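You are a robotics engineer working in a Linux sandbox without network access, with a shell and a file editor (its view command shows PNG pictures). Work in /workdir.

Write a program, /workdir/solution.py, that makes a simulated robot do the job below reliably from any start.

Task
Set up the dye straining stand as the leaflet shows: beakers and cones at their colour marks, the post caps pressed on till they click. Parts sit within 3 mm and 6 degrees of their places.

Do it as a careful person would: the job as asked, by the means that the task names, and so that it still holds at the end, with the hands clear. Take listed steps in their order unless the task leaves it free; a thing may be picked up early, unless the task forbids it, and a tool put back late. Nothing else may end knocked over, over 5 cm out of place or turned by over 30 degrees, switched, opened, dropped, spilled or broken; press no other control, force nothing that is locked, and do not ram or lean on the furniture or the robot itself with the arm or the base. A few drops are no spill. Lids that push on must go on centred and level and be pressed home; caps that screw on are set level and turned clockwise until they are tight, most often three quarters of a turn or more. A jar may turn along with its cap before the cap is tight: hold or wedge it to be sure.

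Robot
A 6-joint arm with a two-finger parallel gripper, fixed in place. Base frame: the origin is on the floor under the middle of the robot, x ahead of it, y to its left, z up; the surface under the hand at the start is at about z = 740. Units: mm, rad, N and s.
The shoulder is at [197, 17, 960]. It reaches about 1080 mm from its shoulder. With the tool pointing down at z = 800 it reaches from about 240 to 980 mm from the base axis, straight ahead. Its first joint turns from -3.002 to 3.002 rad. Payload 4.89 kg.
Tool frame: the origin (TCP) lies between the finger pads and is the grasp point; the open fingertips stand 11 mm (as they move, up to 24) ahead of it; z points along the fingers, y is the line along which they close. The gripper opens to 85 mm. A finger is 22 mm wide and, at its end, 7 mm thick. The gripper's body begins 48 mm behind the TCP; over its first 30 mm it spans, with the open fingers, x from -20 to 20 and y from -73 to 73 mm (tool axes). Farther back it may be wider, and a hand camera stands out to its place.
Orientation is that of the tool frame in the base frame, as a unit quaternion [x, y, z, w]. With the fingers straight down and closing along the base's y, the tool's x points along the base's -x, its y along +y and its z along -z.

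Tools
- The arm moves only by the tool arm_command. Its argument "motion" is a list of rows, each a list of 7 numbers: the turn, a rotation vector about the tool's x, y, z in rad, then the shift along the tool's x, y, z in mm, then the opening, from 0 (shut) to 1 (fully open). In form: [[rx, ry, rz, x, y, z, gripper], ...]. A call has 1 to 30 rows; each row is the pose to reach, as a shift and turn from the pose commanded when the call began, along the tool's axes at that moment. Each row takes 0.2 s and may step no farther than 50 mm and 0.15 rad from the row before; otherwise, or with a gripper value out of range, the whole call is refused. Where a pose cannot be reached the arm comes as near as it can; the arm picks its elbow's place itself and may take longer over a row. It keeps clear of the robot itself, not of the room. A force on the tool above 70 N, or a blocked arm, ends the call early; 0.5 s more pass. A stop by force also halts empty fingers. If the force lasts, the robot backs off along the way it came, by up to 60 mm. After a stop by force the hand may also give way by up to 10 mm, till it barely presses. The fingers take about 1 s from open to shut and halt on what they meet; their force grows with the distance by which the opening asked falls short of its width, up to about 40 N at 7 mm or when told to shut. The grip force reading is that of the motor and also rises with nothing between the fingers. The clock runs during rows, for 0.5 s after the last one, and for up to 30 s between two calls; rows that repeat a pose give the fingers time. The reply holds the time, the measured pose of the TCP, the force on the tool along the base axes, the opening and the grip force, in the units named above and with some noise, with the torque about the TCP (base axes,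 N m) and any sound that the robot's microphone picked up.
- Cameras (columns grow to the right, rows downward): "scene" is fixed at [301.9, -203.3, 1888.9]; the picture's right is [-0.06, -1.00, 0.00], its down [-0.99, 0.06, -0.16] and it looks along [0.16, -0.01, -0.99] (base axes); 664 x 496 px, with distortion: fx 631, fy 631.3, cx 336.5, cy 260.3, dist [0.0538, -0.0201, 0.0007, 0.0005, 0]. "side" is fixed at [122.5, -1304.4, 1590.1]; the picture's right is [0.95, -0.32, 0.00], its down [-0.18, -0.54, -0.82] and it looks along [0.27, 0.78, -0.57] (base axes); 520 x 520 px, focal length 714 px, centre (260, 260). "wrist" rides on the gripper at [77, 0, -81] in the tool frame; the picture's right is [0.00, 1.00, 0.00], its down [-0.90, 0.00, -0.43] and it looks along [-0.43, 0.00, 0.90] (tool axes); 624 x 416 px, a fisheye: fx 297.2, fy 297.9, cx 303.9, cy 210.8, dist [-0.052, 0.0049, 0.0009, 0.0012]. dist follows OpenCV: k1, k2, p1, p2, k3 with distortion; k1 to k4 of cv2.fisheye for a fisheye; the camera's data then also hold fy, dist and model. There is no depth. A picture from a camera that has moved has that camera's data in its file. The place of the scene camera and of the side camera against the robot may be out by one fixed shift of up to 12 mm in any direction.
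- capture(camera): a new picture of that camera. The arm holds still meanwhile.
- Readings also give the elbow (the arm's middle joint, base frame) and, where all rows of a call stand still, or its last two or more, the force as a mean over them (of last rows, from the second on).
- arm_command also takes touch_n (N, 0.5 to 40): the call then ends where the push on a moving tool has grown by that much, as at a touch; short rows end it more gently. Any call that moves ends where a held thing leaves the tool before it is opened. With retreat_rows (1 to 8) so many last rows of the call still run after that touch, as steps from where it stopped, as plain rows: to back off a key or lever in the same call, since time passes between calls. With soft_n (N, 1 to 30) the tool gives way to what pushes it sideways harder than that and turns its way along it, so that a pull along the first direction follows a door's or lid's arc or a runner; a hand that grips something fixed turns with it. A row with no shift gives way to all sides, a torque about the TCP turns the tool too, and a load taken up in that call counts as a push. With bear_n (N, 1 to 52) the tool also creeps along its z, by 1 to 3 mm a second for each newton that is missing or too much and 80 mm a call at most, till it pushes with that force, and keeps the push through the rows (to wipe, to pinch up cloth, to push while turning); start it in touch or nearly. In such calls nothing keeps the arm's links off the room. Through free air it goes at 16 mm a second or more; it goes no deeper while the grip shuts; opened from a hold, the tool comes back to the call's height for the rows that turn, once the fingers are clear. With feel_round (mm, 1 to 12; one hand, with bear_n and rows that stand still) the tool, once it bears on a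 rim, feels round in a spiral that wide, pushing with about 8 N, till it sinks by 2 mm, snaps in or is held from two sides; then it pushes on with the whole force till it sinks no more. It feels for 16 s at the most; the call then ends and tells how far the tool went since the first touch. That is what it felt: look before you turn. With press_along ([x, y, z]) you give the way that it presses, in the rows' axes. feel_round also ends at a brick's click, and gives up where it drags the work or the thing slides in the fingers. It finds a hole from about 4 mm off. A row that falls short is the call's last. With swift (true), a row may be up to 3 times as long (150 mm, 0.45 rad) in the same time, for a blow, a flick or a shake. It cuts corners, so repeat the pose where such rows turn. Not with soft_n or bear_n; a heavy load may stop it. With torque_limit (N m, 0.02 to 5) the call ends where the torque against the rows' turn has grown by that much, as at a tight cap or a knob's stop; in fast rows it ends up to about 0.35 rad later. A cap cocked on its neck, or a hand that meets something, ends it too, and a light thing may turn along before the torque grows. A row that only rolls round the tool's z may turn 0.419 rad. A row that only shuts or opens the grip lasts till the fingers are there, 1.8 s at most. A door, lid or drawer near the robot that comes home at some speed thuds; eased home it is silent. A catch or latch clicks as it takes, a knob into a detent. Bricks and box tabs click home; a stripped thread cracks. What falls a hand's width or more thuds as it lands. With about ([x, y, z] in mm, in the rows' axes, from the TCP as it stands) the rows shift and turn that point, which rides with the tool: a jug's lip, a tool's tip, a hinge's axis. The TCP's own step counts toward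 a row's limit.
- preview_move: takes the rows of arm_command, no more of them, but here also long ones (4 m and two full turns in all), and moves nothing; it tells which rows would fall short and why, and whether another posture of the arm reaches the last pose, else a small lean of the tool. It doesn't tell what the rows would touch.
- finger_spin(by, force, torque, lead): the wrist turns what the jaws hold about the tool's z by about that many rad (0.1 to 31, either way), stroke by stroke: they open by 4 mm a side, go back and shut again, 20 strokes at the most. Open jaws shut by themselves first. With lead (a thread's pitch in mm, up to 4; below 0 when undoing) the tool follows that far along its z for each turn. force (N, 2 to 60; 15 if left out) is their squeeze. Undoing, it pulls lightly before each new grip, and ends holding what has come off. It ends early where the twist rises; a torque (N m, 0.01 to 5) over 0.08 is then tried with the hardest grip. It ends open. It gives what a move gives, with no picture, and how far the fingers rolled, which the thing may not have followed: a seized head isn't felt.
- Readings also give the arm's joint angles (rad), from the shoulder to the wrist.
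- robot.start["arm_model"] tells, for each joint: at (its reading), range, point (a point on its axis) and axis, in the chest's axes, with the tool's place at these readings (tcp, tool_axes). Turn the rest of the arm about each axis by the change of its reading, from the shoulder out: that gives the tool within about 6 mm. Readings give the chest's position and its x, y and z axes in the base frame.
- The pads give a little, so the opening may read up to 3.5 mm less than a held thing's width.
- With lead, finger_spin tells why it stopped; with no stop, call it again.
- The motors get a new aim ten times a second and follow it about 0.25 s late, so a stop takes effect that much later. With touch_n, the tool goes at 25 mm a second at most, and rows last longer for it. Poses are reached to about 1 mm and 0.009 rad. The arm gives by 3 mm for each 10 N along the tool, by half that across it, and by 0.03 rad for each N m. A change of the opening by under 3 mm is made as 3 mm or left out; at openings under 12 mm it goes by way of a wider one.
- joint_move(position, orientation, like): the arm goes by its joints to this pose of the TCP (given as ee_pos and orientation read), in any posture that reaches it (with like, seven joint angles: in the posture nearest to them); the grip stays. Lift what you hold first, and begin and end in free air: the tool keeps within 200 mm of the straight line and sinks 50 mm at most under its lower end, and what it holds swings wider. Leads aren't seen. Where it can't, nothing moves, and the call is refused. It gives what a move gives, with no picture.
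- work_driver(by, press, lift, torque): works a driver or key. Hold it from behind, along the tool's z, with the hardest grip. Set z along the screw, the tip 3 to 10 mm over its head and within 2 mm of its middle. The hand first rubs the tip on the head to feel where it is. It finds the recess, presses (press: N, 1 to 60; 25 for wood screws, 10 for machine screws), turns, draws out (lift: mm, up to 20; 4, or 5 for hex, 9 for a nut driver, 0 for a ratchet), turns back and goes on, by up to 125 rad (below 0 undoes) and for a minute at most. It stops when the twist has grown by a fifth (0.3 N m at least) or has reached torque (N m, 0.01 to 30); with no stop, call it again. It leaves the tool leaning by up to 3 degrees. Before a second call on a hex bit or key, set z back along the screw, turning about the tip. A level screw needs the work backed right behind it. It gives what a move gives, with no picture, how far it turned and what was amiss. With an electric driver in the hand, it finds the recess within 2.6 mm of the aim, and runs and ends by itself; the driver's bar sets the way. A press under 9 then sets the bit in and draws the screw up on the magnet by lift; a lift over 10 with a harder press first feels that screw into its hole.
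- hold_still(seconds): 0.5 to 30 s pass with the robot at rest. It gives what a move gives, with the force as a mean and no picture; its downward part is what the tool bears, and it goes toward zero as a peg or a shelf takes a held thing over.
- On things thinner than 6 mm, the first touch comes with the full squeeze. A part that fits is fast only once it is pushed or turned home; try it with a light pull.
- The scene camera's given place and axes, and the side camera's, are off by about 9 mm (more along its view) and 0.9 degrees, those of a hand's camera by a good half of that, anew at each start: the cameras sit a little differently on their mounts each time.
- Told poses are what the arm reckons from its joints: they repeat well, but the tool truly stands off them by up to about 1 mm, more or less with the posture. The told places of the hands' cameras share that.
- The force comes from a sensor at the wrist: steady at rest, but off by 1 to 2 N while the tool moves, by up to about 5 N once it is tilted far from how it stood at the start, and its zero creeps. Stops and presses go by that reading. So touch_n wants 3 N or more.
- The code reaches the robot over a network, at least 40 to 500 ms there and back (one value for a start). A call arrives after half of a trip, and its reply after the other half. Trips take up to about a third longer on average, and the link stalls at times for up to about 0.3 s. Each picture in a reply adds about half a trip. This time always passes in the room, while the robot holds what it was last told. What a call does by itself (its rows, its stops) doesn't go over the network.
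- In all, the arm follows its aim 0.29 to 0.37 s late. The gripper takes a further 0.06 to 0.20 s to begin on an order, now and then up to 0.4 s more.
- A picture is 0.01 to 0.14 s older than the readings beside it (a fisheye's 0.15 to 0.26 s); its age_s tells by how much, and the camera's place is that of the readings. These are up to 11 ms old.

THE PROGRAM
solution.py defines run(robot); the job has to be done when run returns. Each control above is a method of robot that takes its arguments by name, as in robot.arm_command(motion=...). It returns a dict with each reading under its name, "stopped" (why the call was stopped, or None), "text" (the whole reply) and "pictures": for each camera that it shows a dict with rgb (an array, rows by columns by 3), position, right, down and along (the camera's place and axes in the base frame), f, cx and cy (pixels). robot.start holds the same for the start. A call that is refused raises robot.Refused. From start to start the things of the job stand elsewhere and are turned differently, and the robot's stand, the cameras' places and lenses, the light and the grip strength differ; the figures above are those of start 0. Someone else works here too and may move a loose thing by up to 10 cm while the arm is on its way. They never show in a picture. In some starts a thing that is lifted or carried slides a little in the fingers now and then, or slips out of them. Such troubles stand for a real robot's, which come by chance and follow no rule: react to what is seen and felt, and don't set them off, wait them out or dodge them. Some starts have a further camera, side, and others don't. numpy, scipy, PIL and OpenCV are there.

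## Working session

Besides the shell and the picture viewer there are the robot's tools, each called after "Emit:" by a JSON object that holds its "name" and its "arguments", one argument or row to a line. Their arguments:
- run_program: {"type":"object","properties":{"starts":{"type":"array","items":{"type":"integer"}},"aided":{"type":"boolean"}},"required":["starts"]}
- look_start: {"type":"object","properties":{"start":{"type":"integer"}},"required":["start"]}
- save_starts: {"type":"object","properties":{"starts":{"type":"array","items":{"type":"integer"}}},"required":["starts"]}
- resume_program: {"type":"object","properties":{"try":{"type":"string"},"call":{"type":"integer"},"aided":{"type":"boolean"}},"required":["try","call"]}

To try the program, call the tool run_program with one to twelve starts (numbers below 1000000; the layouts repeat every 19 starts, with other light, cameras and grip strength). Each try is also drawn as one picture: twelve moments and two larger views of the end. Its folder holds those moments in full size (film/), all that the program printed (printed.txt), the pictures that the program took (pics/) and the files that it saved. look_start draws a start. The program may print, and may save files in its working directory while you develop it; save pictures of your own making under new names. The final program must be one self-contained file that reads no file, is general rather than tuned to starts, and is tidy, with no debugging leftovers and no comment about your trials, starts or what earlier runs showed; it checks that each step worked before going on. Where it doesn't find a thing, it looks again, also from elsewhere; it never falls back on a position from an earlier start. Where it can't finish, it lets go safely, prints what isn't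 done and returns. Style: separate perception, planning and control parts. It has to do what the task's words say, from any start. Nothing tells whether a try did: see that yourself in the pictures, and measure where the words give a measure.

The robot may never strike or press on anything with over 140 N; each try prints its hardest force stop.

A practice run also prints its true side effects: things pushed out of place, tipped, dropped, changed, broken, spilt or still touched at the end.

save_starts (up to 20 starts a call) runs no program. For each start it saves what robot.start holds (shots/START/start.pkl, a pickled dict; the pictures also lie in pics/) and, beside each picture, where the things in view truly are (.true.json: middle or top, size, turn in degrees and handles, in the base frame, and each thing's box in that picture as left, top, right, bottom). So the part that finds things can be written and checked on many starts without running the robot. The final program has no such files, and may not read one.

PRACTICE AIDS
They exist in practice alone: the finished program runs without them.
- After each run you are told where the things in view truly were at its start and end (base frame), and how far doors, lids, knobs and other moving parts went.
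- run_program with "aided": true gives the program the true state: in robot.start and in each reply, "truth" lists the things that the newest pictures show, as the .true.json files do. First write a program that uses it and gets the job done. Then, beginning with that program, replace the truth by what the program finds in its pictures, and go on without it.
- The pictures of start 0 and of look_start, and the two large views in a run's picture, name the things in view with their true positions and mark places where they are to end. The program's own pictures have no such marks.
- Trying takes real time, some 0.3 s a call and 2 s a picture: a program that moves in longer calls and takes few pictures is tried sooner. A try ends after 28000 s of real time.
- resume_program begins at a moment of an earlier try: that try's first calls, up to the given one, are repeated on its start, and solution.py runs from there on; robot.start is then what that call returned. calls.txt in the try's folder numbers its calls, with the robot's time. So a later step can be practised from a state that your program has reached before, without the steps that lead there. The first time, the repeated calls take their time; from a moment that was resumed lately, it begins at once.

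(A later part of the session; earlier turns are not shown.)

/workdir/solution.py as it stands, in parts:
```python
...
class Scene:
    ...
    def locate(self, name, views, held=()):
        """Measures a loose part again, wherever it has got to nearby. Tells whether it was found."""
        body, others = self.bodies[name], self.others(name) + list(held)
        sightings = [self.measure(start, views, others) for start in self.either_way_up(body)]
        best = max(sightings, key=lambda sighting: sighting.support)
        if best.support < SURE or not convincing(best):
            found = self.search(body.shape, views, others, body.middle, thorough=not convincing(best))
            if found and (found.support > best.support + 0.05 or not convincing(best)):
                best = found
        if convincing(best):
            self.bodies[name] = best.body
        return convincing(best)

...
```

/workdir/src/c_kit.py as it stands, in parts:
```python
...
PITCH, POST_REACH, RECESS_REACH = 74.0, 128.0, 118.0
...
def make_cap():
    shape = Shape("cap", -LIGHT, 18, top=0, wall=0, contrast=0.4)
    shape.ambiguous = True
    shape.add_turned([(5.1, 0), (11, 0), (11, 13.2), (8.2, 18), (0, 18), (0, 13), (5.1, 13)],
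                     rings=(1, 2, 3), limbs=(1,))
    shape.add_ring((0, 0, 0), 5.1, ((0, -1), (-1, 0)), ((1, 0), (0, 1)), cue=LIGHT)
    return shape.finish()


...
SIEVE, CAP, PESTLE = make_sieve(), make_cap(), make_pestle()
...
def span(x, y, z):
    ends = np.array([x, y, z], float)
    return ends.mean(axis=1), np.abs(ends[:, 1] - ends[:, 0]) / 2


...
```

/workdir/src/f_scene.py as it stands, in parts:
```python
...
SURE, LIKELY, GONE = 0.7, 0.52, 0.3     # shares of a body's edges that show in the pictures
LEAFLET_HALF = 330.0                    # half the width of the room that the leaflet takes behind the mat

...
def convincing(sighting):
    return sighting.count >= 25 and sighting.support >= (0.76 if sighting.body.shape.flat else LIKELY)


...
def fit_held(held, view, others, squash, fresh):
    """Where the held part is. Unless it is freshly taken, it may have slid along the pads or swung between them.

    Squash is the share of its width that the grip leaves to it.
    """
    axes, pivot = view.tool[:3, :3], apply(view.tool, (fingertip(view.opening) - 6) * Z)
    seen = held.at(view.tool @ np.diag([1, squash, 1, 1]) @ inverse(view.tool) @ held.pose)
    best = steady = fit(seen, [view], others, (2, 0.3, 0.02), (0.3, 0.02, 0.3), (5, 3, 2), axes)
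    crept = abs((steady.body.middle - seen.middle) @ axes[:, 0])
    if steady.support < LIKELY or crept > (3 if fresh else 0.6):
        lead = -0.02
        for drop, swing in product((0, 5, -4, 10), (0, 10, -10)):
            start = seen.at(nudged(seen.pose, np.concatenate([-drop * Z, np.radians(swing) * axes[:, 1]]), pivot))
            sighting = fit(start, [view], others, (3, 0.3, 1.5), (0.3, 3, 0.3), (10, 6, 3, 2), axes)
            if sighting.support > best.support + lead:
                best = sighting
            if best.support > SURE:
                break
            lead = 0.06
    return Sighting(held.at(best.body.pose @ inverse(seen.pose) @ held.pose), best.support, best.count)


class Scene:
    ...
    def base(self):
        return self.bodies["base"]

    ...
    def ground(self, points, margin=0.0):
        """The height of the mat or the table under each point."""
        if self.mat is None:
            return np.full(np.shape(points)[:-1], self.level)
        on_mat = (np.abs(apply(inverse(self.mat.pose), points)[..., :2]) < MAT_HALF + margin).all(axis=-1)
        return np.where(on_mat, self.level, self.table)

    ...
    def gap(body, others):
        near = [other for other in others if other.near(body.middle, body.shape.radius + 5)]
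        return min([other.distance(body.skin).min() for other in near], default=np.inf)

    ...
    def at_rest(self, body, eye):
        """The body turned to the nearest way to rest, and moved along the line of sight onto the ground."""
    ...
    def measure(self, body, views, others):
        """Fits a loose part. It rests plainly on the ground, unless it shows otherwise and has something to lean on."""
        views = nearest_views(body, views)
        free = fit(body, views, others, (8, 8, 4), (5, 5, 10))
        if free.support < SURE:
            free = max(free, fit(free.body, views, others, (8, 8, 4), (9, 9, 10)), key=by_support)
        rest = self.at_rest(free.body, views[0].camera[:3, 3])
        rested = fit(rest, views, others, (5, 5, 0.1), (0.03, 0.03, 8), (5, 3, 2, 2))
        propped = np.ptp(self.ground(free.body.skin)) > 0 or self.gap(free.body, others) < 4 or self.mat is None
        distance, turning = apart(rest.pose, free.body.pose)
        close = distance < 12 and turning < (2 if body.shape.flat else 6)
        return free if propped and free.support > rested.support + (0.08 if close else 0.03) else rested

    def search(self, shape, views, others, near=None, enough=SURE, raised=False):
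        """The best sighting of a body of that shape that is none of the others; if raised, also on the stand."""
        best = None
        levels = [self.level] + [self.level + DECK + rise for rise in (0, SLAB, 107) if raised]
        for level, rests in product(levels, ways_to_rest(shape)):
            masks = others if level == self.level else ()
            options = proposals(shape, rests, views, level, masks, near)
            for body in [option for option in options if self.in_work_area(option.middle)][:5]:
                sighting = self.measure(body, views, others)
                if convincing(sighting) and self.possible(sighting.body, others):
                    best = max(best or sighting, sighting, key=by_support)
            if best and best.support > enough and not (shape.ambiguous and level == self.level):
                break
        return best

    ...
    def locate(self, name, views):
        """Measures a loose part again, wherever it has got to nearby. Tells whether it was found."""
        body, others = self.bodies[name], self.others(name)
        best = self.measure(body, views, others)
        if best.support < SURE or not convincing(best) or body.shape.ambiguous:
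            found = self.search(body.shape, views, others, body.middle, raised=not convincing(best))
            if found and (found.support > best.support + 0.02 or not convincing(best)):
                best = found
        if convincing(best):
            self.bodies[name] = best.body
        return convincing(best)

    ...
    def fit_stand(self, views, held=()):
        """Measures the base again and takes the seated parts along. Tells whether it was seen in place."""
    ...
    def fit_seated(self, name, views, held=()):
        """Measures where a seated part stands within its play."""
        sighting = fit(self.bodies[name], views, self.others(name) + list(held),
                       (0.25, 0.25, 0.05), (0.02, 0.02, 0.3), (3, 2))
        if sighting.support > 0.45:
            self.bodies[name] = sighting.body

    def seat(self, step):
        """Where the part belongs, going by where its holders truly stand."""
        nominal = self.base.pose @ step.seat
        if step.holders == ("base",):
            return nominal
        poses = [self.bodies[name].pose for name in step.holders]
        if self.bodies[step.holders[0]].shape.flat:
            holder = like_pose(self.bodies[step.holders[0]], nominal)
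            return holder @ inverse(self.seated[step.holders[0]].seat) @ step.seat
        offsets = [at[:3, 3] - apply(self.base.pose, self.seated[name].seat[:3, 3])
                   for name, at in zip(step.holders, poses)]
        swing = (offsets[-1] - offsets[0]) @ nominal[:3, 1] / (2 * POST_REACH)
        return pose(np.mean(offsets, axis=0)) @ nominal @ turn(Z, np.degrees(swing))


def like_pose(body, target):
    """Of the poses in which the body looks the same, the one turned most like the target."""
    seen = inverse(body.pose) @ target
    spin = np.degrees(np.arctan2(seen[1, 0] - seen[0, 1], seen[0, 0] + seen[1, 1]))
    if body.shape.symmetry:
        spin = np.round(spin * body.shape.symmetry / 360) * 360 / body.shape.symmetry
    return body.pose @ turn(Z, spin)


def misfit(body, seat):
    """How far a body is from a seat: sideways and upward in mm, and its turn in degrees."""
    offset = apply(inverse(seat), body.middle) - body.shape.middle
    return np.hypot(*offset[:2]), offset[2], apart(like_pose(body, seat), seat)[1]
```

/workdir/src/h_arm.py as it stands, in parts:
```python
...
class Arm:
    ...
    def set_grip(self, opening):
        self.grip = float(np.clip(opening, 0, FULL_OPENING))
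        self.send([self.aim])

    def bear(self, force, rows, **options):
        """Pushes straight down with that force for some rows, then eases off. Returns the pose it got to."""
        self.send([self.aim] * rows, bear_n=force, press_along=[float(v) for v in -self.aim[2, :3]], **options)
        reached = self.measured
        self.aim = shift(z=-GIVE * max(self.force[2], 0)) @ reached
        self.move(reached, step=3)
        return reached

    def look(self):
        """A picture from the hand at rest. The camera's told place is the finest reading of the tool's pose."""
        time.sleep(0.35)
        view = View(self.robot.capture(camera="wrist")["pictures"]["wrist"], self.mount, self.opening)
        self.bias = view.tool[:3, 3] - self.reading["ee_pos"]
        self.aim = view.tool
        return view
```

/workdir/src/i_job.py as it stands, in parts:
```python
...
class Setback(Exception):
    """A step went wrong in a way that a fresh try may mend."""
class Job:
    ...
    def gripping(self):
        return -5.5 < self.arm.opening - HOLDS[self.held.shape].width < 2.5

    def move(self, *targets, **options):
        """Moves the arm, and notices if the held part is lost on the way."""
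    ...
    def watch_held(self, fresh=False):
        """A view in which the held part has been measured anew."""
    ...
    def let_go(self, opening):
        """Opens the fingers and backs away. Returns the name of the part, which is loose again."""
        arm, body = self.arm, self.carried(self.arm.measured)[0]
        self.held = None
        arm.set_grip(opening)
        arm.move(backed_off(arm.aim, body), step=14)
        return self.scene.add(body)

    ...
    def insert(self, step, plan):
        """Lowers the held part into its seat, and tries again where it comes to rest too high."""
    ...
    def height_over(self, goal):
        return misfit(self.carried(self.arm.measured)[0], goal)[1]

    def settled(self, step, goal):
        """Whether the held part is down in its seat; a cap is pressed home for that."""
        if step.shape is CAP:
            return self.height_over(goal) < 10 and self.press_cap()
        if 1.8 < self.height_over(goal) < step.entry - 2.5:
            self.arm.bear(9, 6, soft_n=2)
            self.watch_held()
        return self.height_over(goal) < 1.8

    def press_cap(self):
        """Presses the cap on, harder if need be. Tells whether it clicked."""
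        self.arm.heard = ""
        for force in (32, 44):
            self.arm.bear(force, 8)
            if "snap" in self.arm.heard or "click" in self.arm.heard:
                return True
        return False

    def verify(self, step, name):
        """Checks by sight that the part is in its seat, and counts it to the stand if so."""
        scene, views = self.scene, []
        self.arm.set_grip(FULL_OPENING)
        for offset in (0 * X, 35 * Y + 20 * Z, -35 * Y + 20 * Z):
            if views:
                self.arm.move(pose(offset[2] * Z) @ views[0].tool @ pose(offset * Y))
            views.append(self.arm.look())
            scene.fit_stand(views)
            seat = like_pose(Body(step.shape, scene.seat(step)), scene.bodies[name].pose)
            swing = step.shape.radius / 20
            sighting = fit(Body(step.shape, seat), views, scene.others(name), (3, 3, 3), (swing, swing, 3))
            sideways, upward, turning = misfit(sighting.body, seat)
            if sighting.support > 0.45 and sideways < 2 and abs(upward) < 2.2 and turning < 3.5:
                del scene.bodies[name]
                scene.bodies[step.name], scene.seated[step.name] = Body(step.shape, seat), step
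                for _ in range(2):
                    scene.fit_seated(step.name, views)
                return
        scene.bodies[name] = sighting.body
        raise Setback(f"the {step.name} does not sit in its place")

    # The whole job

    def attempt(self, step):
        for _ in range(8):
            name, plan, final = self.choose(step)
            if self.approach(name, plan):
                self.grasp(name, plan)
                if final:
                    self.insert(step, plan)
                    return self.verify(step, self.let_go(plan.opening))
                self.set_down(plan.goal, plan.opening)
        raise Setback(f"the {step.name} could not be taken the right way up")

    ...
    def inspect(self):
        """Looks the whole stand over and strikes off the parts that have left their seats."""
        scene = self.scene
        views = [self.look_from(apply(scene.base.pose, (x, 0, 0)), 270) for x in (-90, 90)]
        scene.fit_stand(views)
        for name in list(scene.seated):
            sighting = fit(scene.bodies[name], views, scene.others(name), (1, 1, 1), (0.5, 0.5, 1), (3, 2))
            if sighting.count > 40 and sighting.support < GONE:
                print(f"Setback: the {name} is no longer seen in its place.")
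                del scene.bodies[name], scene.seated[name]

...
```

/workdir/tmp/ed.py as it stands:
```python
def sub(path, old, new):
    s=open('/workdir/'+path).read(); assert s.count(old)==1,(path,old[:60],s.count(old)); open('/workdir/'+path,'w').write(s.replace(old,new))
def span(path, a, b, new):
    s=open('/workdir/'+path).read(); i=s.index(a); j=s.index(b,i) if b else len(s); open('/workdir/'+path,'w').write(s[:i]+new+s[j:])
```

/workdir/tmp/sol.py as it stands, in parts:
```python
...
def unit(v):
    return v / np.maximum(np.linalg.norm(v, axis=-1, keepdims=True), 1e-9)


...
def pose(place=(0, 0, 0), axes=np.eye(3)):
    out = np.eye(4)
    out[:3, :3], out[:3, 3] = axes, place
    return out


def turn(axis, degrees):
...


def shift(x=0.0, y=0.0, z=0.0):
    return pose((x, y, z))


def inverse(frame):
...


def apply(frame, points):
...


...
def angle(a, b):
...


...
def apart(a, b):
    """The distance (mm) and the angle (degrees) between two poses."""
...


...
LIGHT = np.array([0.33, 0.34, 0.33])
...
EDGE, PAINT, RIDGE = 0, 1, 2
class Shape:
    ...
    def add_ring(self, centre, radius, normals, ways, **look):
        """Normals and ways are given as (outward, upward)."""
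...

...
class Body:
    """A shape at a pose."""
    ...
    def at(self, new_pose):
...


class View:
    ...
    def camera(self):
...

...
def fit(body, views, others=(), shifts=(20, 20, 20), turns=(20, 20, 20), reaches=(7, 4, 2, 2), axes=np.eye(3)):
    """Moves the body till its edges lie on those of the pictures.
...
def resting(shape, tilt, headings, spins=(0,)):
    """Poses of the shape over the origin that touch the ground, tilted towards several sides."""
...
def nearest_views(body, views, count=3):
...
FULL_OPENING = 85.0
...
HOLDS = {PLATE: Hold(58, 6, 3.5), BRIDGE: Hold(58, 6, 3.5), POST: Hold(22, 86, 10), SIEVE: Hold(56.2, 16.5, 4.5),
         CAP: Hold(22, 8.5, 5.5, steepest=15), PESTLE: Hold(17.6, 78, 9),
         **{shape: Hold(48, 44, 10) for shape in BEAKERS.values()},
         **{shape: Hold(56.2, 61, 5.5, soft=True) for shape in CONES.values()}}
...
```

View /workdir/tmp/a.png

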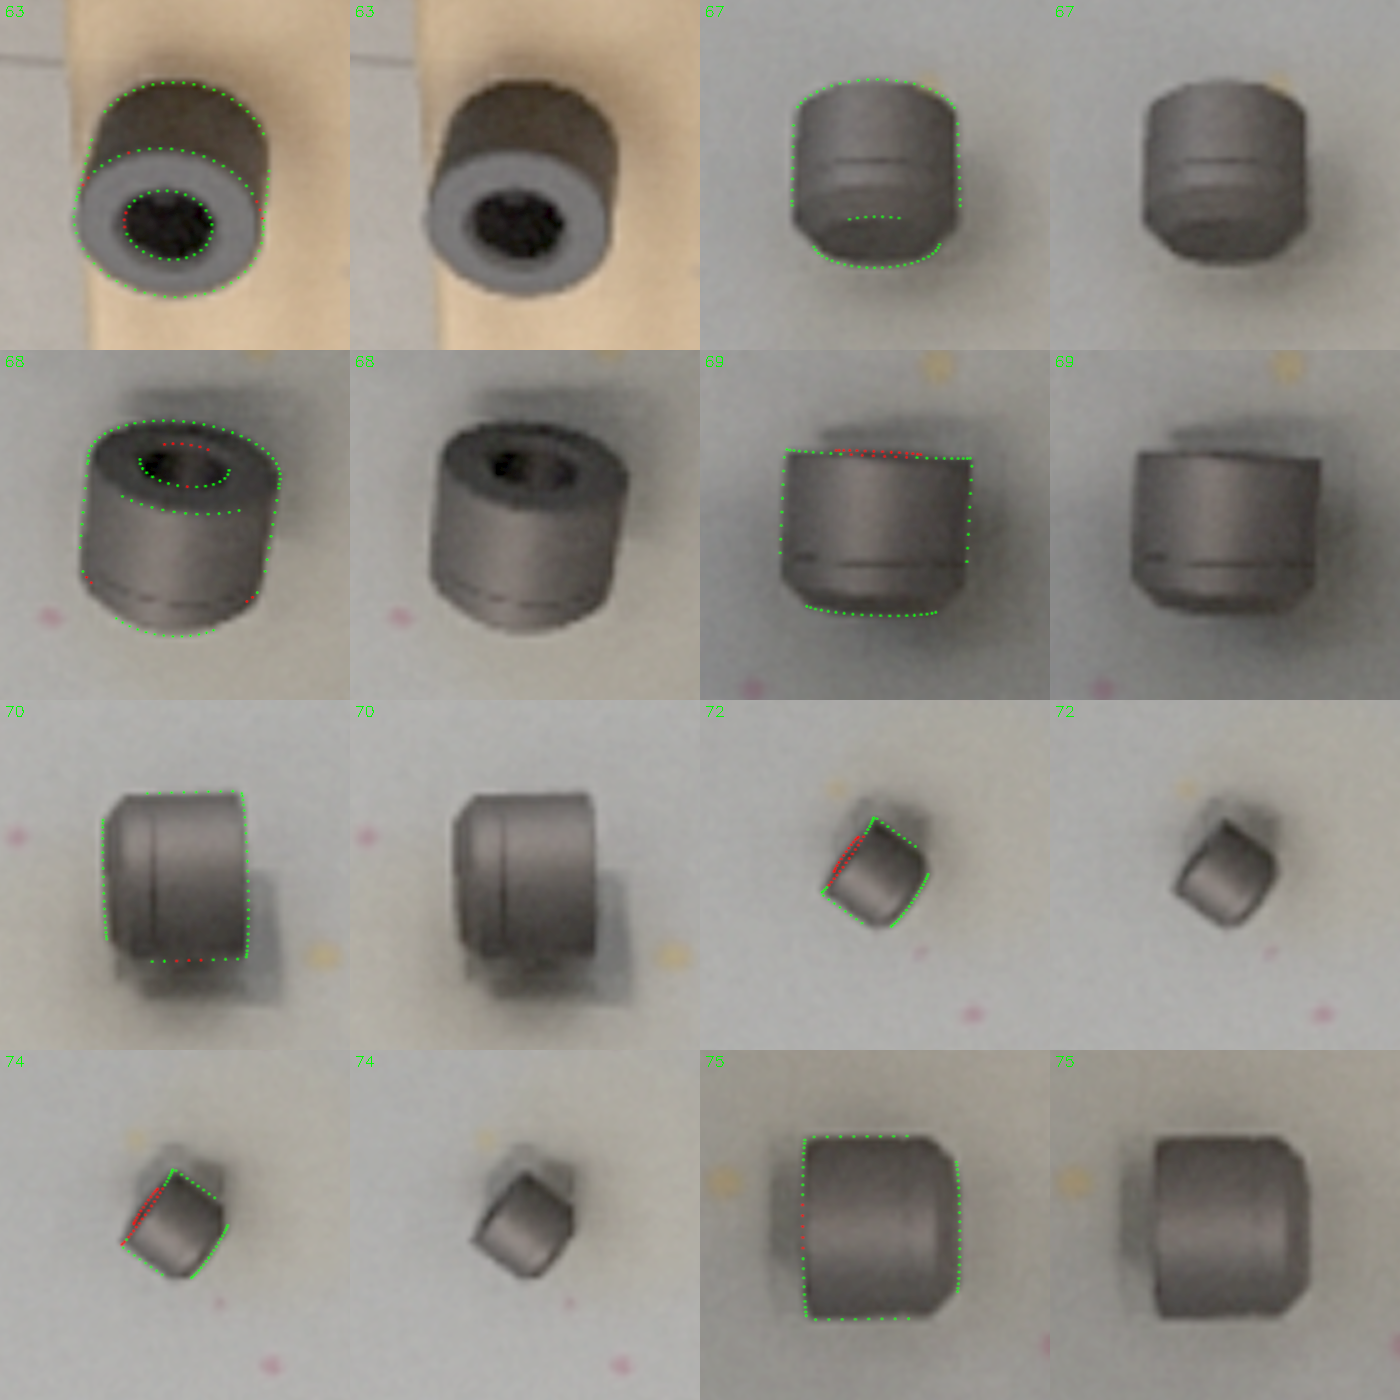

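```bash
cd /workdir/tmp && python3 - <<'EOF'
from ed import *
sub('src/c_kit.py','''rings=(1, 2, 3), limbs=(1,))
    shape.add_ring((0, 0, 0), 5.1, ((0, -1), (-1, 0)), ((1, 0), (0, 1)), cue=LIGHT)''','''rings=(1, 2, 3), limbs=(1, 2))
    shape.add_ring((0, 0, 0), 5.1, ((0, -1), (0, -1)), ((1, 0), (-1, 0)), kind=PAINT, cue=LIGHT)''')
p='src/f_scene.py'
sub(p,'''        views = nearest_views(body, views)
        free = fit(body, views, others, (8, 8, 4), (5, 5, 10))
        if free.support < SURE:
            free = max(free, fit(free.body, views, others, (8, 8, 4), (9, 9, 10)), key=by_support)
        rest = self.at_rest(free.body, views[0].camera[:3, 3])
        rested = fit(rest, views, others, (5, 5, 0.1), (0.03, 0.03, 8), (5, 3, 2, 2))
        propped = np.ptp(self.ground(free.body.skin)) > 0 or self.gap(free.body, others) < 4 or self.mat is None
        distance, turning = apart(rest.pose, free.body.pose)
        close = distance < 12 and turning < (2 if body.shape.flat else 6)
        return free if propped and free.support > rested.support + (0.08 if close else 0.03) else rested
''','''        views, shape = nearest_views(body, views), body.shape

        def fit_at_rest(start):
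            start = self.at_rest(start, views[0].camera[:3, 3])
            return fit(start, views, others, (5, 5, 0.1), (0.03, 0.03, 10), (7, 4, 2, 2))

        free = fit(body, views, others, (8, 8, 4), (5, 5, 10))
        if free.support < SURE:
            free = max(free, fit(free.body, views, others, (8, 8, 4), (9, 9, 10)), key=by_support)
        rested = fit_at_rest(free.body)
        if shape.ambiguous and free.support > GONE:
            poses = resting(shape, 0, 1) + resting(shape, 180, 1) + resting(shape, shape.lying, 12)
            starts = [Body(shape, pose(free.body.middle - apply(at, shape.middle)) @ at) for at in poses]
            rival = max(map(fit_at_rest, starts), key=by_support)
            rested = rival if rival.support > rested.support + 0.04 else rested
        propped = np.ptp(self.ground(free.body.skin)) > 0 or self.gap(free.body, others) < 4 or self.mat is None
        alike = angle(rested.body.axis, free.body.axis) < (2 if shape.flat else 6)
        return free if propped and free.support > rested.support + (0.08 if alike else 0.03) else rested
''')
sub(p,"if best and best.support > enough and not (shape.ambiguous and level == self.level):","if best and best.support > SURE:")
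sub(p,"near=None, enough=SURE, raised=False","near=None, raised=False")
sub(p," or not convincing(best) or body.shape.ambiguous:"," or not convincing(best):")
sub(p,"if steady.support < LIKELY or crept > (3 if fresh else 0.6):","if steady.support < 0.4 or crept > (3 if fresh else 0.6):")
span(p,'    def seat(self, step):','def like_pose(','''    def seat(self, step):
        """Where the part belongs: where its holders truly stand, but back towards the plan as far as its play allows."""
        planned = self.base.pose @ step.seat
        if step.holders == ("base",):
            return planned
        offsets = []
        for name in step.holders:
            meant = self.base.pose @ self.seated[name].seat
            change = like_pose(self.bodies[name], meant) @ inverse(meant)
            point = planned[:3, 3] if self.bodies[name].shape.flat else meant[:3, 3]
            offsets.append(apply(change, point) - point)
        offset = np.mean(offsets, axis=0)
        offset -= unit(offset) * min(np.linalg.norm(offset), PLAY)
        swing = (offsets[-1] - offsets[0]) @ planned[:3, 1] / (2 * POST_REACH)
        return pose(offset) @ planned @ turn(Z, np.degrees(swing))

    def sits(self, name, step, views):
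        """Whether the views show the part in its seat. Its pose is corrected either way."""
        others = self.others(name)
        body = Body(step.shape, like_pose(Body(step.shape, self.seat(step)), self.bodies[name].pose))
        swing = step.shape.radius / 20
        tight = fit(body, views, others, (0.6, 0.6, 0.4), (0.15, 0.15, 0.5), (3, 2, 2))
        free = fit(body, views, others, (3, 3, 3), (swing, swing, 3))
        sideways, upward, turning = misfit(free.body, body.pose)
        near = sideways < 2 and abs(upward) < 2.5 and turning < 3.5
        seated = max(tight.support, free.support) > 0.45 and (near or tight.support > free.support - 0.04)
        self.bodies[name] = body if seated else free.body
        return seated

    def count_in(self, name, step, views):
        """Makes a loose part one of the stand's."""
        body = self.bodies.pop(name)
        self.bodies[step.name] = body.at(like_pose(body.at(self.seat(step)), body.pose))
        self.seated[step.name] = step
        for _ in range(2):
            self.fit_seated(step.name, views)


''')
sub(p,"LEAFLET_HALF = 330.0 ","PLAY = 0.4                              # of a part in its seat, at the least\nLEAFLET_HALF = 330.0 ")

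p='src/i_job.py'
sub(p,"        return -5.5 < self.arm.opening - HOLDS[self.held.shape].width < 2.5","""        hold = HOLDS[self.held.shape]
        return -(5.8 if hold.soft else 3.5) < self.arm.opening - hold.width < 2.5""")
span(p,'    def settled(self','    # The whole job','''    def settled(self, step, goal):
        """Whether the held part is down in its seat; a cap is pressed home for that."""
        if step.shape is CAP:
            return self.height_over(goal) < 10 and self.press_cap()
        if 2 < self.height_over(goal) < step.entry - 1:
            self.arm.bear(9, 6, soft_n=2)
            self.watch_held()
        return self.height_over(goal) < 3

    def press_cap(self):
        """Presses the cap on, harder if need be. Tells whether it clicked."""
        arm, start = self.arm, self.arm.aim
        for force in (32, 44):
            arm.heard = ""
            arm.bear(force, 8)
            clicked = "snap" in arm.heard or "click" in arm.heard
            arm.move(shift(z=arm.aim[2, 3] - start[2, 3]) @ start, step=1)
            if clicked:
                return True
        return False

    def verify(self, step, name):
        """Checks by sight that the part is in its seat. A cap that has clicked is fast, and must not be pulled at."""
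        arm, scene, views = self.arm, self.scene, []
        arm.set_grip(FULL_OPENING)
        above = arm.aim
        for rise, aside in ((0, 0), (20, 35), (20, -35)):
            if views:
                arm.move(shift(z=rise) @ above @ shift(y=aside))
            views.append(arm.look())
            scene.fit_stand(views)
            if scene.sits(name, step, views) or step.shape is CAP:
                scene.count_in(name, step, views)
                return
        raise Setback(f"the {step.name} does not sit in its place")

''')
sub(p,'''            if sighting.count > 40 and sighting.support < GONE:''','''            if sighting.count > 40 and sighting.support < GONE and scene.bodies[name].shape is not CAP:''')
sub(p,'''                    self.insert(step, plan)
                    return self.verify(step, self.let_go(plan.opening))
''','''                    self.insert(step, plan)
                    self.verify(step, self.let_go(plan.opening))
                    return
''')
sub('src/h_arm.py','''then eases off. Returns the pose it got to."""''','''then eases off where it got to."""''')
sub('src/h_arm.py','''        self.move(reached, step=3)
        return reached
''','''        self.move(reached, step=3)
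''')
EOF
python3 t13.py 011_start16,011_start8,011_start9,011_start2 | cut -c1-150; grep -h inspect ../runs/011_*/dev.txt | awk '{n=$(NF-2); s=$(NF-1); c=$NF; if(c>40 && (!(n in m) || s<m[n])) m[n]=s; if(c>40) k[n]++} END{for(n in m) print n,m[n],k[n]}'
```

```text
start16 46 lean 18 ['-', '-', '-', '-'] -> tilt 23 hd 152 [ 835.68 -169.2   747.94] 2.2s
start16 47 lean 4 ['-', '-', '-', '-'] -> tilt 4 hd 44 [ 853.81 -149.02  763.52] 5.1s
start16 48 lean 0 ['0.82@0', '0.82@0', '0.82@0', '0.81@0'] -> tilt 0 hd 51 [ 449.67 -501.9   757.82] 2.0s
start16 63 lean 14 ['0.82@90', '0.80@180', '0.83@90', '0.82@90'] -> tilt 90 hd 85 (array([1.04, 1.68, 1.68]), 180) 2.0s
start16 64 lean 42 ['0.75@180', '0.74@180', '0.74@180', '0.74@180'] -> tilt 180 hd -82 (array([ 0.62, -0.13, -0.09]), 180) 2.6s
start16 67 lean 48 ['0.92@90', '0.92@90', '0.92@90', '0.92@90'] -> tilt 90 hd 1 (array([ 1.53,  0.36, -0.31]), 90) 1.5s
start16 68 lean 4 ['0.84@90', '0.83@90', '0.84@90', '0.84@90'] -> tilt 90 hd 0 (array([ 1.9 ,  0.47, -0.31]), 90) 1.5s
start16 69 lean 20 ['0.79@90', '0.79@90', '0.79@90', '0.79@90'] -> tilt 90 hd -0 (array([ 1.3 ,  0.25, -0.3 ]), 90) 1.4s
start16 70 lean 54 ['0.85@90', '0.55@90', '0.85@90', '0.85@90'] -> tilt 90 hd -1 (array([ 1.4 ,  0.48, -0.31]), 90) 1.7s
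start16 72 lean 5 ['0.80@90', '0.60@90', '0.78@90', '0.79@90'] -> tilt 90 hd 178 (array([ 0.12,  0.58, -0.3 ]), 90) 2.9s
start16 74 lean 5 ['0.82@90', '0.74@90', '0.80@90', '0.80@90'] -> tilt 90 hd -6 (array([ 1.36, -0.15, -0.3 ]), 90) 2.9s
start16 75 lean 28 ['0.83@90', '0.83@90', '0.47@90', '0.83@90'] -> tilt 90 hd -0 (array([ 1.51,  0.43, -0.3 ]), 90) 1.4s
start16 78 lean 0 ['0.91@90', '0.91@90', '0.91@90', '0.91@90'] -> tilt 90 hd 91 (array([ 1.28, -0.01, -0.3 ]), 90) 1.2s
start16 79 lean 54 ['0.90@90', '0.90@90', '0.90@90', '0.90@90'] -> tilt 90 hd 91 (array([ 1.1 ,  0.6 , -0.32]), 90) 1.7s
start16 82 lean 0 ['0.84@0', '0.83@0', '0.83@0', '0.83@0'] -> tilt 0 hd 156 (array([ 1.97,  0.78, -0.09]), 0) 1.2s
start8 49 lean 14 ['0.68@180', '0.68@180', '0.68@180', '0.68@180'] -> tilt 180 hd 102 (array([ 1.1 , -0.91, -0.35]), 180) 5.4s
start8 50 lean 0 ['0.83@90', '0.77@0', '0.83@90', '0.83@90'] -> tilt 0 hd 128 [ 433.3  -724.93  757.65] 2.0s
start8 55 lean 42 ['0.76@180', '0.76@180', '0.76@180', '0.76@180'] -> tilt 180 hd -97 (array([ 1.16, -1.03, -0.45]), 180) 2.8s
start8 58 lean 36 ['-', '-', '-', '-'] -> tilt 90 hd -59 (array([ 0.6 , -1.02, -0.64]), 90) 0.4s
start8 61 lean 0 ['0.83@0', '0.83@0', '0.83@0', '0.83@0'] -> tilt 0 hd 71 (array([ 1.06, -0.33, -0.45]), 0) 1.6s
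start9 49 lean 0 ['0.78@0', '0.78@0', '0.78@0', '0.79@0'] -> tilt 0 hd -27 [ 368.36 -485.77  757.02] 1.7s
start2 46 lean 0 ['0.82@0', '0.82@0', '0.83@180', '0.83@180'] -> tilt 0 hd 69 (array([ 0.17, -0.92, -0.68]), 0) 1.9s
start2 51 lean 0 ['0.82@0', '0.82@0', '0.82@0', '0.82@0'] -> tilt 0 hd 140 [ 395.   -570.96  757.4 ] 1.4s
cap 0.72 16
pestle 0.78 8
plate 0.82 8
beaker 0.47 18
cone 0.32 38
bridge 0.65 8
```

```bash
cd /workdir && cat build.sh && wc -l src/*.py && cat src/a_geometry.py src/b_shapes.py src/c_kit.py
```

```text
#!/bin/bash
cd /workdir
if [ "$1" = final ]; then cat src/*.py > solution.py; else cat src/*.py tmp/devtail.py > solution.py; fi
python3 -c "import ast;ast.parse(open('/workdir/solution.py').read())" && wc -l solution.py
   96 src/a_geometry.py
  130 src/b_shapes.py
  166 src/c_kit.py
  301 src/d_measure.py
  144 src/e_search.py
  281 src/f_scene.py
  267 src/g_plan.py
   84 src/h_arm.py
  359 src/i_job.py
 1828 total
"""Assembles the dye straining stand with one arm and its hand camera.

The file has five parts: geometry, the kit's shapes, perception, planning and control.
Lengths are in mm, poses are 4 x 4 matrices in the robot's base frame.
"""
import time
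from dataclasses import dataclass
from itertools import permutations, product

import cv2
import numpy as np
from scipy.spatial.transform import Rotation

# ======================================================================================
# Geometry
# ======================================================================================

X, Y, Z = np.eye(3)


def unit(v):
    return v / np.maximum(np.linalg.norm(v, axis=-1, keepdims=True), 1e-9)


def dot(a, b):
    return np.einsum("...i,...i->...", a, b)


def pose(place=(0, 0, 0), axes=np.eye(3)):
    out = np.eye(4)
    out[:3, :3], out[:3, 3] = axes, place
    return out


def turn(axis, degrees):
    return pose(axes=Rotation.from_rotvec(np.radians(degrees) * unit(np.array(axis, float))).as_matrix())


def shift(x=0.0, y=0.0, z=0.0):
    return pose((x, y, z))


def inverse(frame):
    return np.linalg.inv(frame)


def apply(frame, points):
    return np.asarray(points, float) @ frame[:3, :3].T + frame[:3, 3]


def rotation_vector(frame):
    return Rotation.from_matrix(frame[:3, :3]).as_rotvec()


def nudged(frame, step, about):
    """The frame shifted by step[:3] and turned by step[3:] about a point."""
    axes = cv2.Rodrigues(np.array(step[3:], float))[0]
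    return pose(about + step[:3] - axes @ about, axes) @ frame


def angle(a, b):
    return np.degrees(np.arccos(np.clip(unit(a) @ unit(b), -1, 1)))


def heading(vector):
    return np.degrees(np.arctan2(vector[1], vector[0]))


def aligning(a, b):
    """The smallest turn that takes direction a to direction b."""
    axis = np.cross(a, b)
    if np.linalg.norm(axis) < 1e-9:
        axis = np.cross(a, X if abs(a[0]) < 0.9 else Y)
    return turn(axis, angle(a, b))


def between(a, b, share):
    """The pose that lies that share of the way from a to b."""
    part = Rotation.from_rotvec(share * rotation_vector(inverse(a) @ b)).as_matrix()
    return pose(a[:3, 3] + share * (b[:3, 3] - a[:3, 3]), a[:3, :3] @ part)


def apart(a, b):
    """The distance (mm) and the angle (degrees) between two poses."""
    return np.linalg.norm(a[:3, 3] - b[:3, 3]), np.degrees(np.linalg.norm(rotation_vector(inverse(a) @ b)))


def box_distance(points, middle, half):
    gap = np.abs(points - middle) - half
    return np.linalg.norm(np.maximum(gap, 0), axis=-1) + np.minimum(gap.max(axis=-1), 0)


def circle(count):
    a = (np.arange(count) + 0.5) * 2 * np.pi / count
    return np.stack([np.cos(a), np.sin(a), np.zeros(count)], axis=1)


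# ======================================================================================
# The kit's shapes
# ======================================================================================

# A cue weighs red, green and blue so that it is higher on a thing than beside it.
LIGHT = np.array([0.33, 0.34, 0.33])
WOOD = np.array([1.0, 0.0, -0.9])
CUES = {"yellow": np.array([0.4, 0.5, -0.9]), "pink": np.array([0.6, -0.8, 0.2]),
        "teal": np.array([-0.9, 0.45, 0.45])}
SPACING = 2.5
EDGE, PAINT, RIDGE = 0, 1, 2


class Shape:
    """A rigid thing: the edges that show in a picture, its solid and points on its skin.

    Each edge sample holds its place, its tangent, and for both faces that meet there
    the outward normal and the way into that face.
    """

    def __init__(self, name, cue, height, symmetry=0, top=1, wall=None, contrast=0.2, translucent=False):
        """Symmetry counts the like turns about z (0: round). Top and wall say whether these
        faces are lighter (1) or darker (-1) than the ground; with no wall, only tops give edges."""
        self.name, self.cue, self.height, self.symmetry = name, cue, height, symmetry
        self.top, self.wall, self.contrast, self.translucent = top, wall, contrast, translucent
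        self.middle = np.array([0, 0, height / 2])
        self.lying = 90         # its tilt when it lies on its side
        self.ambiguous = False  # whether it looks much the same however it rests
        self.hanging = 0.0      # how far above the ground it is kept when upright
        self.samples, self.limbs, self.solids, self.hollows, self.skin = [], [], [], [], []

    def add_edge(self, place, tangent, normals, ways, kind=EDGE, cue=None):
        fields = (place, tangent, *normals, *ways, self.cue if cue is None else cue, (kind, 0, 0))
        self.samples.append(np.stack([np.broadcast_to(f, place.shape) for f in fields], axis=1))

    def add_line(self, a, b, normals, ways, **look):
        a, b = np.array(a, float), np.array(b, float)
        length = np.linalg.norm(b - a)
        along = np.linspace(1.5, length - 1.5, max(2, int(length / SPACING)))
        self.add_edge(a + along[:, None] * unit(b - a), unit(b - a), normals, ways, **look)

    def add_ring(self, centre, radius, normals, ways, **look):
        """Normals and ways are given as (outward, upward)."""
        out = circle(max(int(min(56, 6 * radius)), int(2 * np.pi * radius / SPACING)))
        normals, ways = ([r * out + z * Z for r, z in pairs] for pairs in (normals, ways))
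        self.add_edge(centre + radius * out, np.cross(Z, out), normals, ways, **look)

    def add_box(self, middle, half, edges=True, mesh=5.0):
        middle, half = np.array(middle, float), np.array(half, float)
        self.solids.append(lambda p: box_distance(p, middle, half))
        grid = np.stack(np.meshgrid(*[np.linspace(-h, h, int(2 * h / mesh) + 2) for h in half]), -1).reshape(-1, 3)
        self.skin.append(middle + grid[box_distance(grid, 0, half) > -1e-6])
        for k in range(3 if edges else 0):
            along, first, second = np.roll(np.eye(3), -k, axis=0)
            for a in (first, -first):
                for b in (second, -second):
                    corner = middle + (a + b) * half
                    self.add_line(corner - along * half, corner + along * half, (a, b), (-b, -a))

    def add_bore(self, x, y, radius, low, high, edges=True):
        def distance(p):
            return np.maximum(np.hypot(p[..., 0] - x, p[..., 1] - y) - radius, low - p[..., 2])
        self.hollows.append(distance)
        if edges:
            self.add_ring((x, y, high), radius, ((0, 1), (-1, 0)), ((1, 0), (0, -1)))

    def add_mark(self, x, y, z, half, cue):
        middle, half = np.array([x, y, z], float), np.array([*half, 0.0])
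        for out, along in ((X, Y), (-X, Y), (Y, X), (-Y, X)):
            self.add_line(middle + (out - along) * half, middle + (out + along) * half,
                          (Z, Z), (-out, out), kind=PAINT, cue=cue)

    def add_turned(self, profile, rings=(), limbs=(), at=(0, 0), cue=None):
        """A solid of revolution. Its (radius, height) profile runs counter-clockwise."""
        profile, centre = np.array(profile, float), np.array([*at, 0.0])
        sides = np.roll(profile, -1, axis=0) - profile
        ways = unit(sides)
        normals = ways[:, ::-1] * (1, -1)
        for k in rings:
            self.add_ring(centre + profile[k, 1] * Z, profile[k, 0], (normals[k - 1], normals[k]),
                          (-ways[k - 1], ways[k]), cue=cue)
        for k in limbs:
            self.add_limb(profile[k], profile[k] + sides[k], centre, cue)
        for start, side in zip(profile, sides):
            for radius, z in np.linspace(start, start + side, int(np.linalg.norm(side) / 4) + 2)[:-1]:
                if radius > 0:
                    self.skin.append(centre + z * Z + radius * circle(max(8, int(1.5 * radius))))
        self.solids.append(turned_distance(profile, centre))

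    def add_limb(self, start, end, centre=np.zeros(3), cue=None):
        """A round wall, whose outline depends on where it is seen from."""
        start, end = np.array(start, float), np.array(end, float)
        length = np.linalg.norm(end - start)
        way = (end - start) / length
        for along in np.linspace(1, length - 1, max(2, int(length / 1.5))):
            self.limbs.append([*centre[:2], *(start + along * way), *way, *(self.cue if cue is None else cue)])

    def finish(self):
        self.samples = np.concatenate(self.samples or [np.zeros((0, 8, 3))])
        self.limbs = np.array(self.limbs).reshape(-1, 9)
        self.skin = np.concatenate(self.skin)
        self.skin = self.skin[self.distance(self.skin) < 0.5]
        self.radius = np.linalg.norm(self.skin - self.middle, axis=1).max()
        self.flat = self.radius > 3 * self.height
        return self

    def distance(self, points):
        out = np.min([solid(points) for solid in self.solids], axis=0)
        for hollow in self.hollows:
            out = np.maximum(out, -hollow(points))
        return out


def turned_distance(profile, centre, cell=0.2, border=6.0):
    """The signed distance to a solid of revolution, tabulated over radius and height."""
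    low = np.array([0, profile[:, 1].min() - border])
    count = np.ceil((profile.max(axis=0) + border - low) / cell).astype(int)
    inside = np.zeros(count[::-1], np.uint8)
    cv2.fillPoly(inside, [np.round((profile - low) / cell).astype(np.int32)], 1)
    table = cell * (cv2.distanceTransform(1 - inside, cv2.DIST_L2, 5) - cv2.distanceTransform(inside, cv2.DIST_L2, 5))

    def distance(points):
        flat = np.stack([np.hypot(points[..., 0] - centre[0], points[..., 1] - centre[1]), points[..., 2]], -1)
        index = (flat - low) / cell
        held = np.clip(index, 0, count - 1)
        near = table[(held[..., 1] + 0.5).astype(int), (held[..., 0] + 0.5).astype(int)]
        return near + cell * np.linalg.norm(index - held, axis=-1)
    return distance


COLOURS = ("yellow", "pink", "teal")
MAT_HALF, MAT_HEIGHT = np.array([428.0, 147.5]), 9.0
DECK, SOCKET_FLOOR, ROW, MARK_ROW = 22.0, 6.0, 18.0, -36.0
PITCH, POST_REACH, RECESS_REACH = 74.0, 128.0, 118.0
SLAB, POST_SHOULDER, COLLAR, RACK_TOP = 12.0, 111.0, 52.0, 58.0


def make_mat():
    shape = Shape("mat", -WOOD, MAT_HEIGHT, symmetry=2)
    shape.add_box((0, 0, MAT_HEIGHT / 2), (*MAT_HALF, MAT_HEIGHT / 2), edges=False, mesh=40)
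    shape.add_mark(0, 0, MAT_HEIGHT, MAT_HALF, -WOOD)
    return shape.finish()


def make_rack():
    shape = Shape("rack", WOOD, RACK_TOP, symmetry=2)
    shape.add_box((0, 0, RACK_TOP - 4), (113, 31, 4), edges=False)
    for side in (-1, 1):
        shape.add_box((side * 108, 0, RACK_TOP / 2), (5, 31, RACK_TOP / 2), edges=False)
    for k in (-1, 0, 1):
        shape.add_bore(k * PITCH, 0, 25, 0, RACK_TOP, edges=False)
    return shape.finish()


def make_base(mark_cues=(-LIGHT, -LIGHT, -LIGHT)):
    shape = Shape("base", LIGHT, DECK, symmetry=1)
    shape.add_box((0, 0, DECK / 2), (150, 60, DECK / 2))
    for k, cue in enumerate(mark_cues):
        shape.add_mark((k - 1) * PITCH, MARK_ROW, DECK + 0.25, (17.9, 10.9), cue)
    shape.add_bore(RECESS_REACH, MARK_ROW, 12.5, SOCKET_FLOOR, DECK, edges=False)
    for side in (-1, 1):
        shape.add_turned([(0, DECK), (4, DECK), (4, 33), (0, 33)], at=(side * PITCH / 2, ROW))
        middle = np.array([side * POST_REACH, ROW, DECK])
        shape.hollows.append(lambda p, m=middle: box_distance(p, m, (11.5, 11.5, DECK - SOCKET_FLOOR)))
    return shape.finish()


def make_slab(name, cue, half_length, hole_radius, pin_reach, pin_radius):
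    shape = Shape(name, cue, SLAB, symmetry=2)
    shape.add_box((0, 0, SLAB / 2), (half_length, 29, SLAB / 2))
    for k in (-1, 0, 1):
        shape.add_bore(k * PITCH, 0, hole_radius, -SLAB, SLAB)
    for side in (-1, 1):
        shape.add_bore(side * pin_reach, 0, pin_radius, -SLAB, SLAB)
    return shape.finish()


def make_post():
    shape = Shape("post", WOOD, 134, symmetry=4, top=0, wall=-1)
    shape.add_box((0, 0, POST_SHOULDER / 2), (11, 11, POST_SHOULDER / 2))
    shape.add_turned([(0, 110), (4.9, 110), (4.9, 131), (3.4, 134), (0, 134)], rings=(3,), limbs=(1,), cue=-WOOD)
    return shape.finish()


def make_beaker(colour):
    shape = Shape(colour + " beaker", CUES[colour], 58, contrast=0.3, translucent=True)
    shape.add_turned([(0, 0), (24, 0), (24, 58), (22.5, 58), (22.5, 2), (0, 2)])
    for height, way in ((31.4, 1), (50.7, -1)):
        shape.add_ring((0, 0, height), 24.2, ((1, 0), (1, 0)), ((0, way), (0, -way)), kind=PAINT)
    shape.add_limb((24.4, 31.4), (24.4, 50.7))
    shape.add_ring((0, 0, 58.7), 23.3, ((0, 1), (0, 1)), ((1, 0), (1, 0)), kind=RIDGE)
    return shape.finish()


def make_cone(colour):
    shape = Shape(colour + " cone", CUES[colour], 69, top=0, wall=0, contrast=0.4)
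    shape.lying, shape.hanging = 65, RACK_TOP - COLLAR
    shape.add_turned([(2, 0), (4, 0), (4, 16), (23.5, 42), (23.5, COLLAR), (28.1, COLLAR), (28.1, 69), (25, 69),
                      (25, 55), (20.4, 55), (20.4, 43), (2, 18)], rings=(5, 6, 7, 9), limbs=(5,))
    return shape.finish()


def make_sieve():
    shape = Shape("sieve", LIGHT, 21, contrast=0.3)
    shape.add_turned([(0, 0), (24.5, 0), (24.5, 10), (28.1, 10), (28.1, 21), (22.8, 21), (22.8, 2), (0, 2)],
                     rings=(4, 5))
    return shape.finish()


def make_cap():
    shape = Shape("cap", -LIGHT, 18, top=0, wall=0, contrast=0.4)
    shape.ambiguous = True
    shape.add_turned([(5.1, 0), (11, 0), (11, 13.2), (8.2, 18), (0, 18), (0, 13), (5.1, 13)],
                     rings=(1, 2, 3), limbs=(1, 2))
    shape.add_ring((0, 0, 0), 5.1, ((0, -1), (0, -1)), ((1, 0), (-1, 0)), kind=PAINT, cue=LIGHT)
    return shape.finish()


def make_pestle():
    shape = Shape("pestle", 1.3 * WOOD, 92, top=-1, wall=-1, contrast=0.35)
    shape.add_turned([(0, 0), (9.7, 0), (11.8, 2.5), (11.8, 22), (6.8, 36.5), (8, 82), (8.8, 85), (8.8, 88.5),
                      (5.6, 92), (0, 92)], rings=(1, 2, 7, 8), limbs=(2, 3, 4))
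    return shape.finish()


MAT, RACK, BASE, POST = make_mat(), make_rack(), make_base(), make_post()
PLATE = make_slab("well plate", LIGHT, 106.2, 24.7, PITCH / 2, 4.5)
BRIDGE = make_slab("bridge", 0.7 * WOOD, 145.2, 24.3, POST_REACH, 5.4)
BEAKERS = {colour: make_beaker(colour) for colour in COLOURS}
CONES = {colour: make_cone(colour) for colour in COLOURS}
SIEVE, CAP, PESTLE = make_sieve(), make_cap(), make_pestle()


@dataclass(eq=False)
class Step:
    """One part's place in the stand."""
    name: str
    shape: Shape
    seat: np.ndarray      # the part's pose on the base
    holders: tuple        # the things that take it
    entry: float          # how far above its seat it first meets them


def leaflet(colours):
    """The leaflet's stages in their order, for the colours of the marks along the row."""
    row = [((k - 1) * PITCH, colour) for k, colour in enumerate(colours)]
    ends = [(-POST_REACH, "first"), (POST_REACH, "second")]
    shoulder = SOCKET_FLOOR + POST_SHOULDER
    cone = shoulder + SLAB - COLLAR
    return [
        [Step("well plate", PLATE, shift(0, ROW, DECK), ("base",), 11)],
        [Step(f"{end} post", POST, shift(x, ROW, SOCKET_FLOOR), ("base",), 16) for x, end in ends],
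        [Step(f"{colour} beaker", BEAKERS[colour], shift(x, ROW, DECK), ("well plate",), 12) for x, colour in row],
        [Step("bridge", BRIDGE, shift(0, ROW, shoulder), ("first post", "second post"), 23)],
        [Step(f"{end} cap", CAP, shift(x, ROW, shoulder + SLAB), (f"{end} post",), 11) for x, end in ends],
        [Step(f"{colour} cone", CONES[colour], shift(x, ROW, cone), ("bridge",), 24) for x, colour in row],
        [Step(f"sieve for the {colour} cone", SIEVE, shift(x, ROW, cone + 59), (f"{colour} cone",), 10)
         for x, colour in row],
        [Step("pestle", PESTLE, shift(RECESS_REACH, MARK_ROW, SOCKET_FLOOR), ("base",), 16)]]


# The hand as boxes (middle, half size) in the tool frame.

PAD_HALF_WIDTH = 11.0
BOX_OUTLINE = np.array([p for p in np.ndindex(3, 3, 3) if p.count(1) <= 1]) - 1.0


def span(x, y, z):
    ends = np.array([x, y, z], float)
    return ends.mean(axis=1), np.abs(ends[:, 1] - ends[:, 0]) / 2


PALM = span((-20, 20), (-45, 45), (-80, -55))
HAND_BODY = [PALM, span((-39, 39), (-39, 39), (-150, -76)), span((-46, 46), (-46, 46), (-240, -140)),
             span((62, 104), (-20, 20), (-116, -74)), span((35, 70), (-10, 10), (-135, -95)),
             span((-64, -35), (-22, 22), (-140, -92))]


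def fingertip(opening):
    """How far the fingertips stand ahead of the TCP."""
    return np.sqrt(57 ** 2 - (opening / 2 - 6) ** 2) - 32.8


def finger_boxes(opening):
    inner, tip, boxes = opening / 2, fingertip(opening), []
    knuckle, elbow = 62 + 0.13 * opening, inner + 32
    for side in (-1, 1):
        for half_width, ys, zs in ((PAD_HALF_WIDTH, (inner, inner + 7.5), (tip - 38, tip)),
                                   (8, (inner + 7, inner + 13.5), (tip - 45, tip - 8)),
                                   (19.5, (inner, elbow), (tip - 55, tip - 38)),
                                   (19.5, (inner * 0.6, (elbow + knuckle) / 2), (tip - 72, tip - 50)),
                                   (19.5, (inner * 0.3, knuckle), (-95, tip - 64))):
            boxes.append(span((-half_width, half_width), side * np.array(ys), zs))
    return boxes
```

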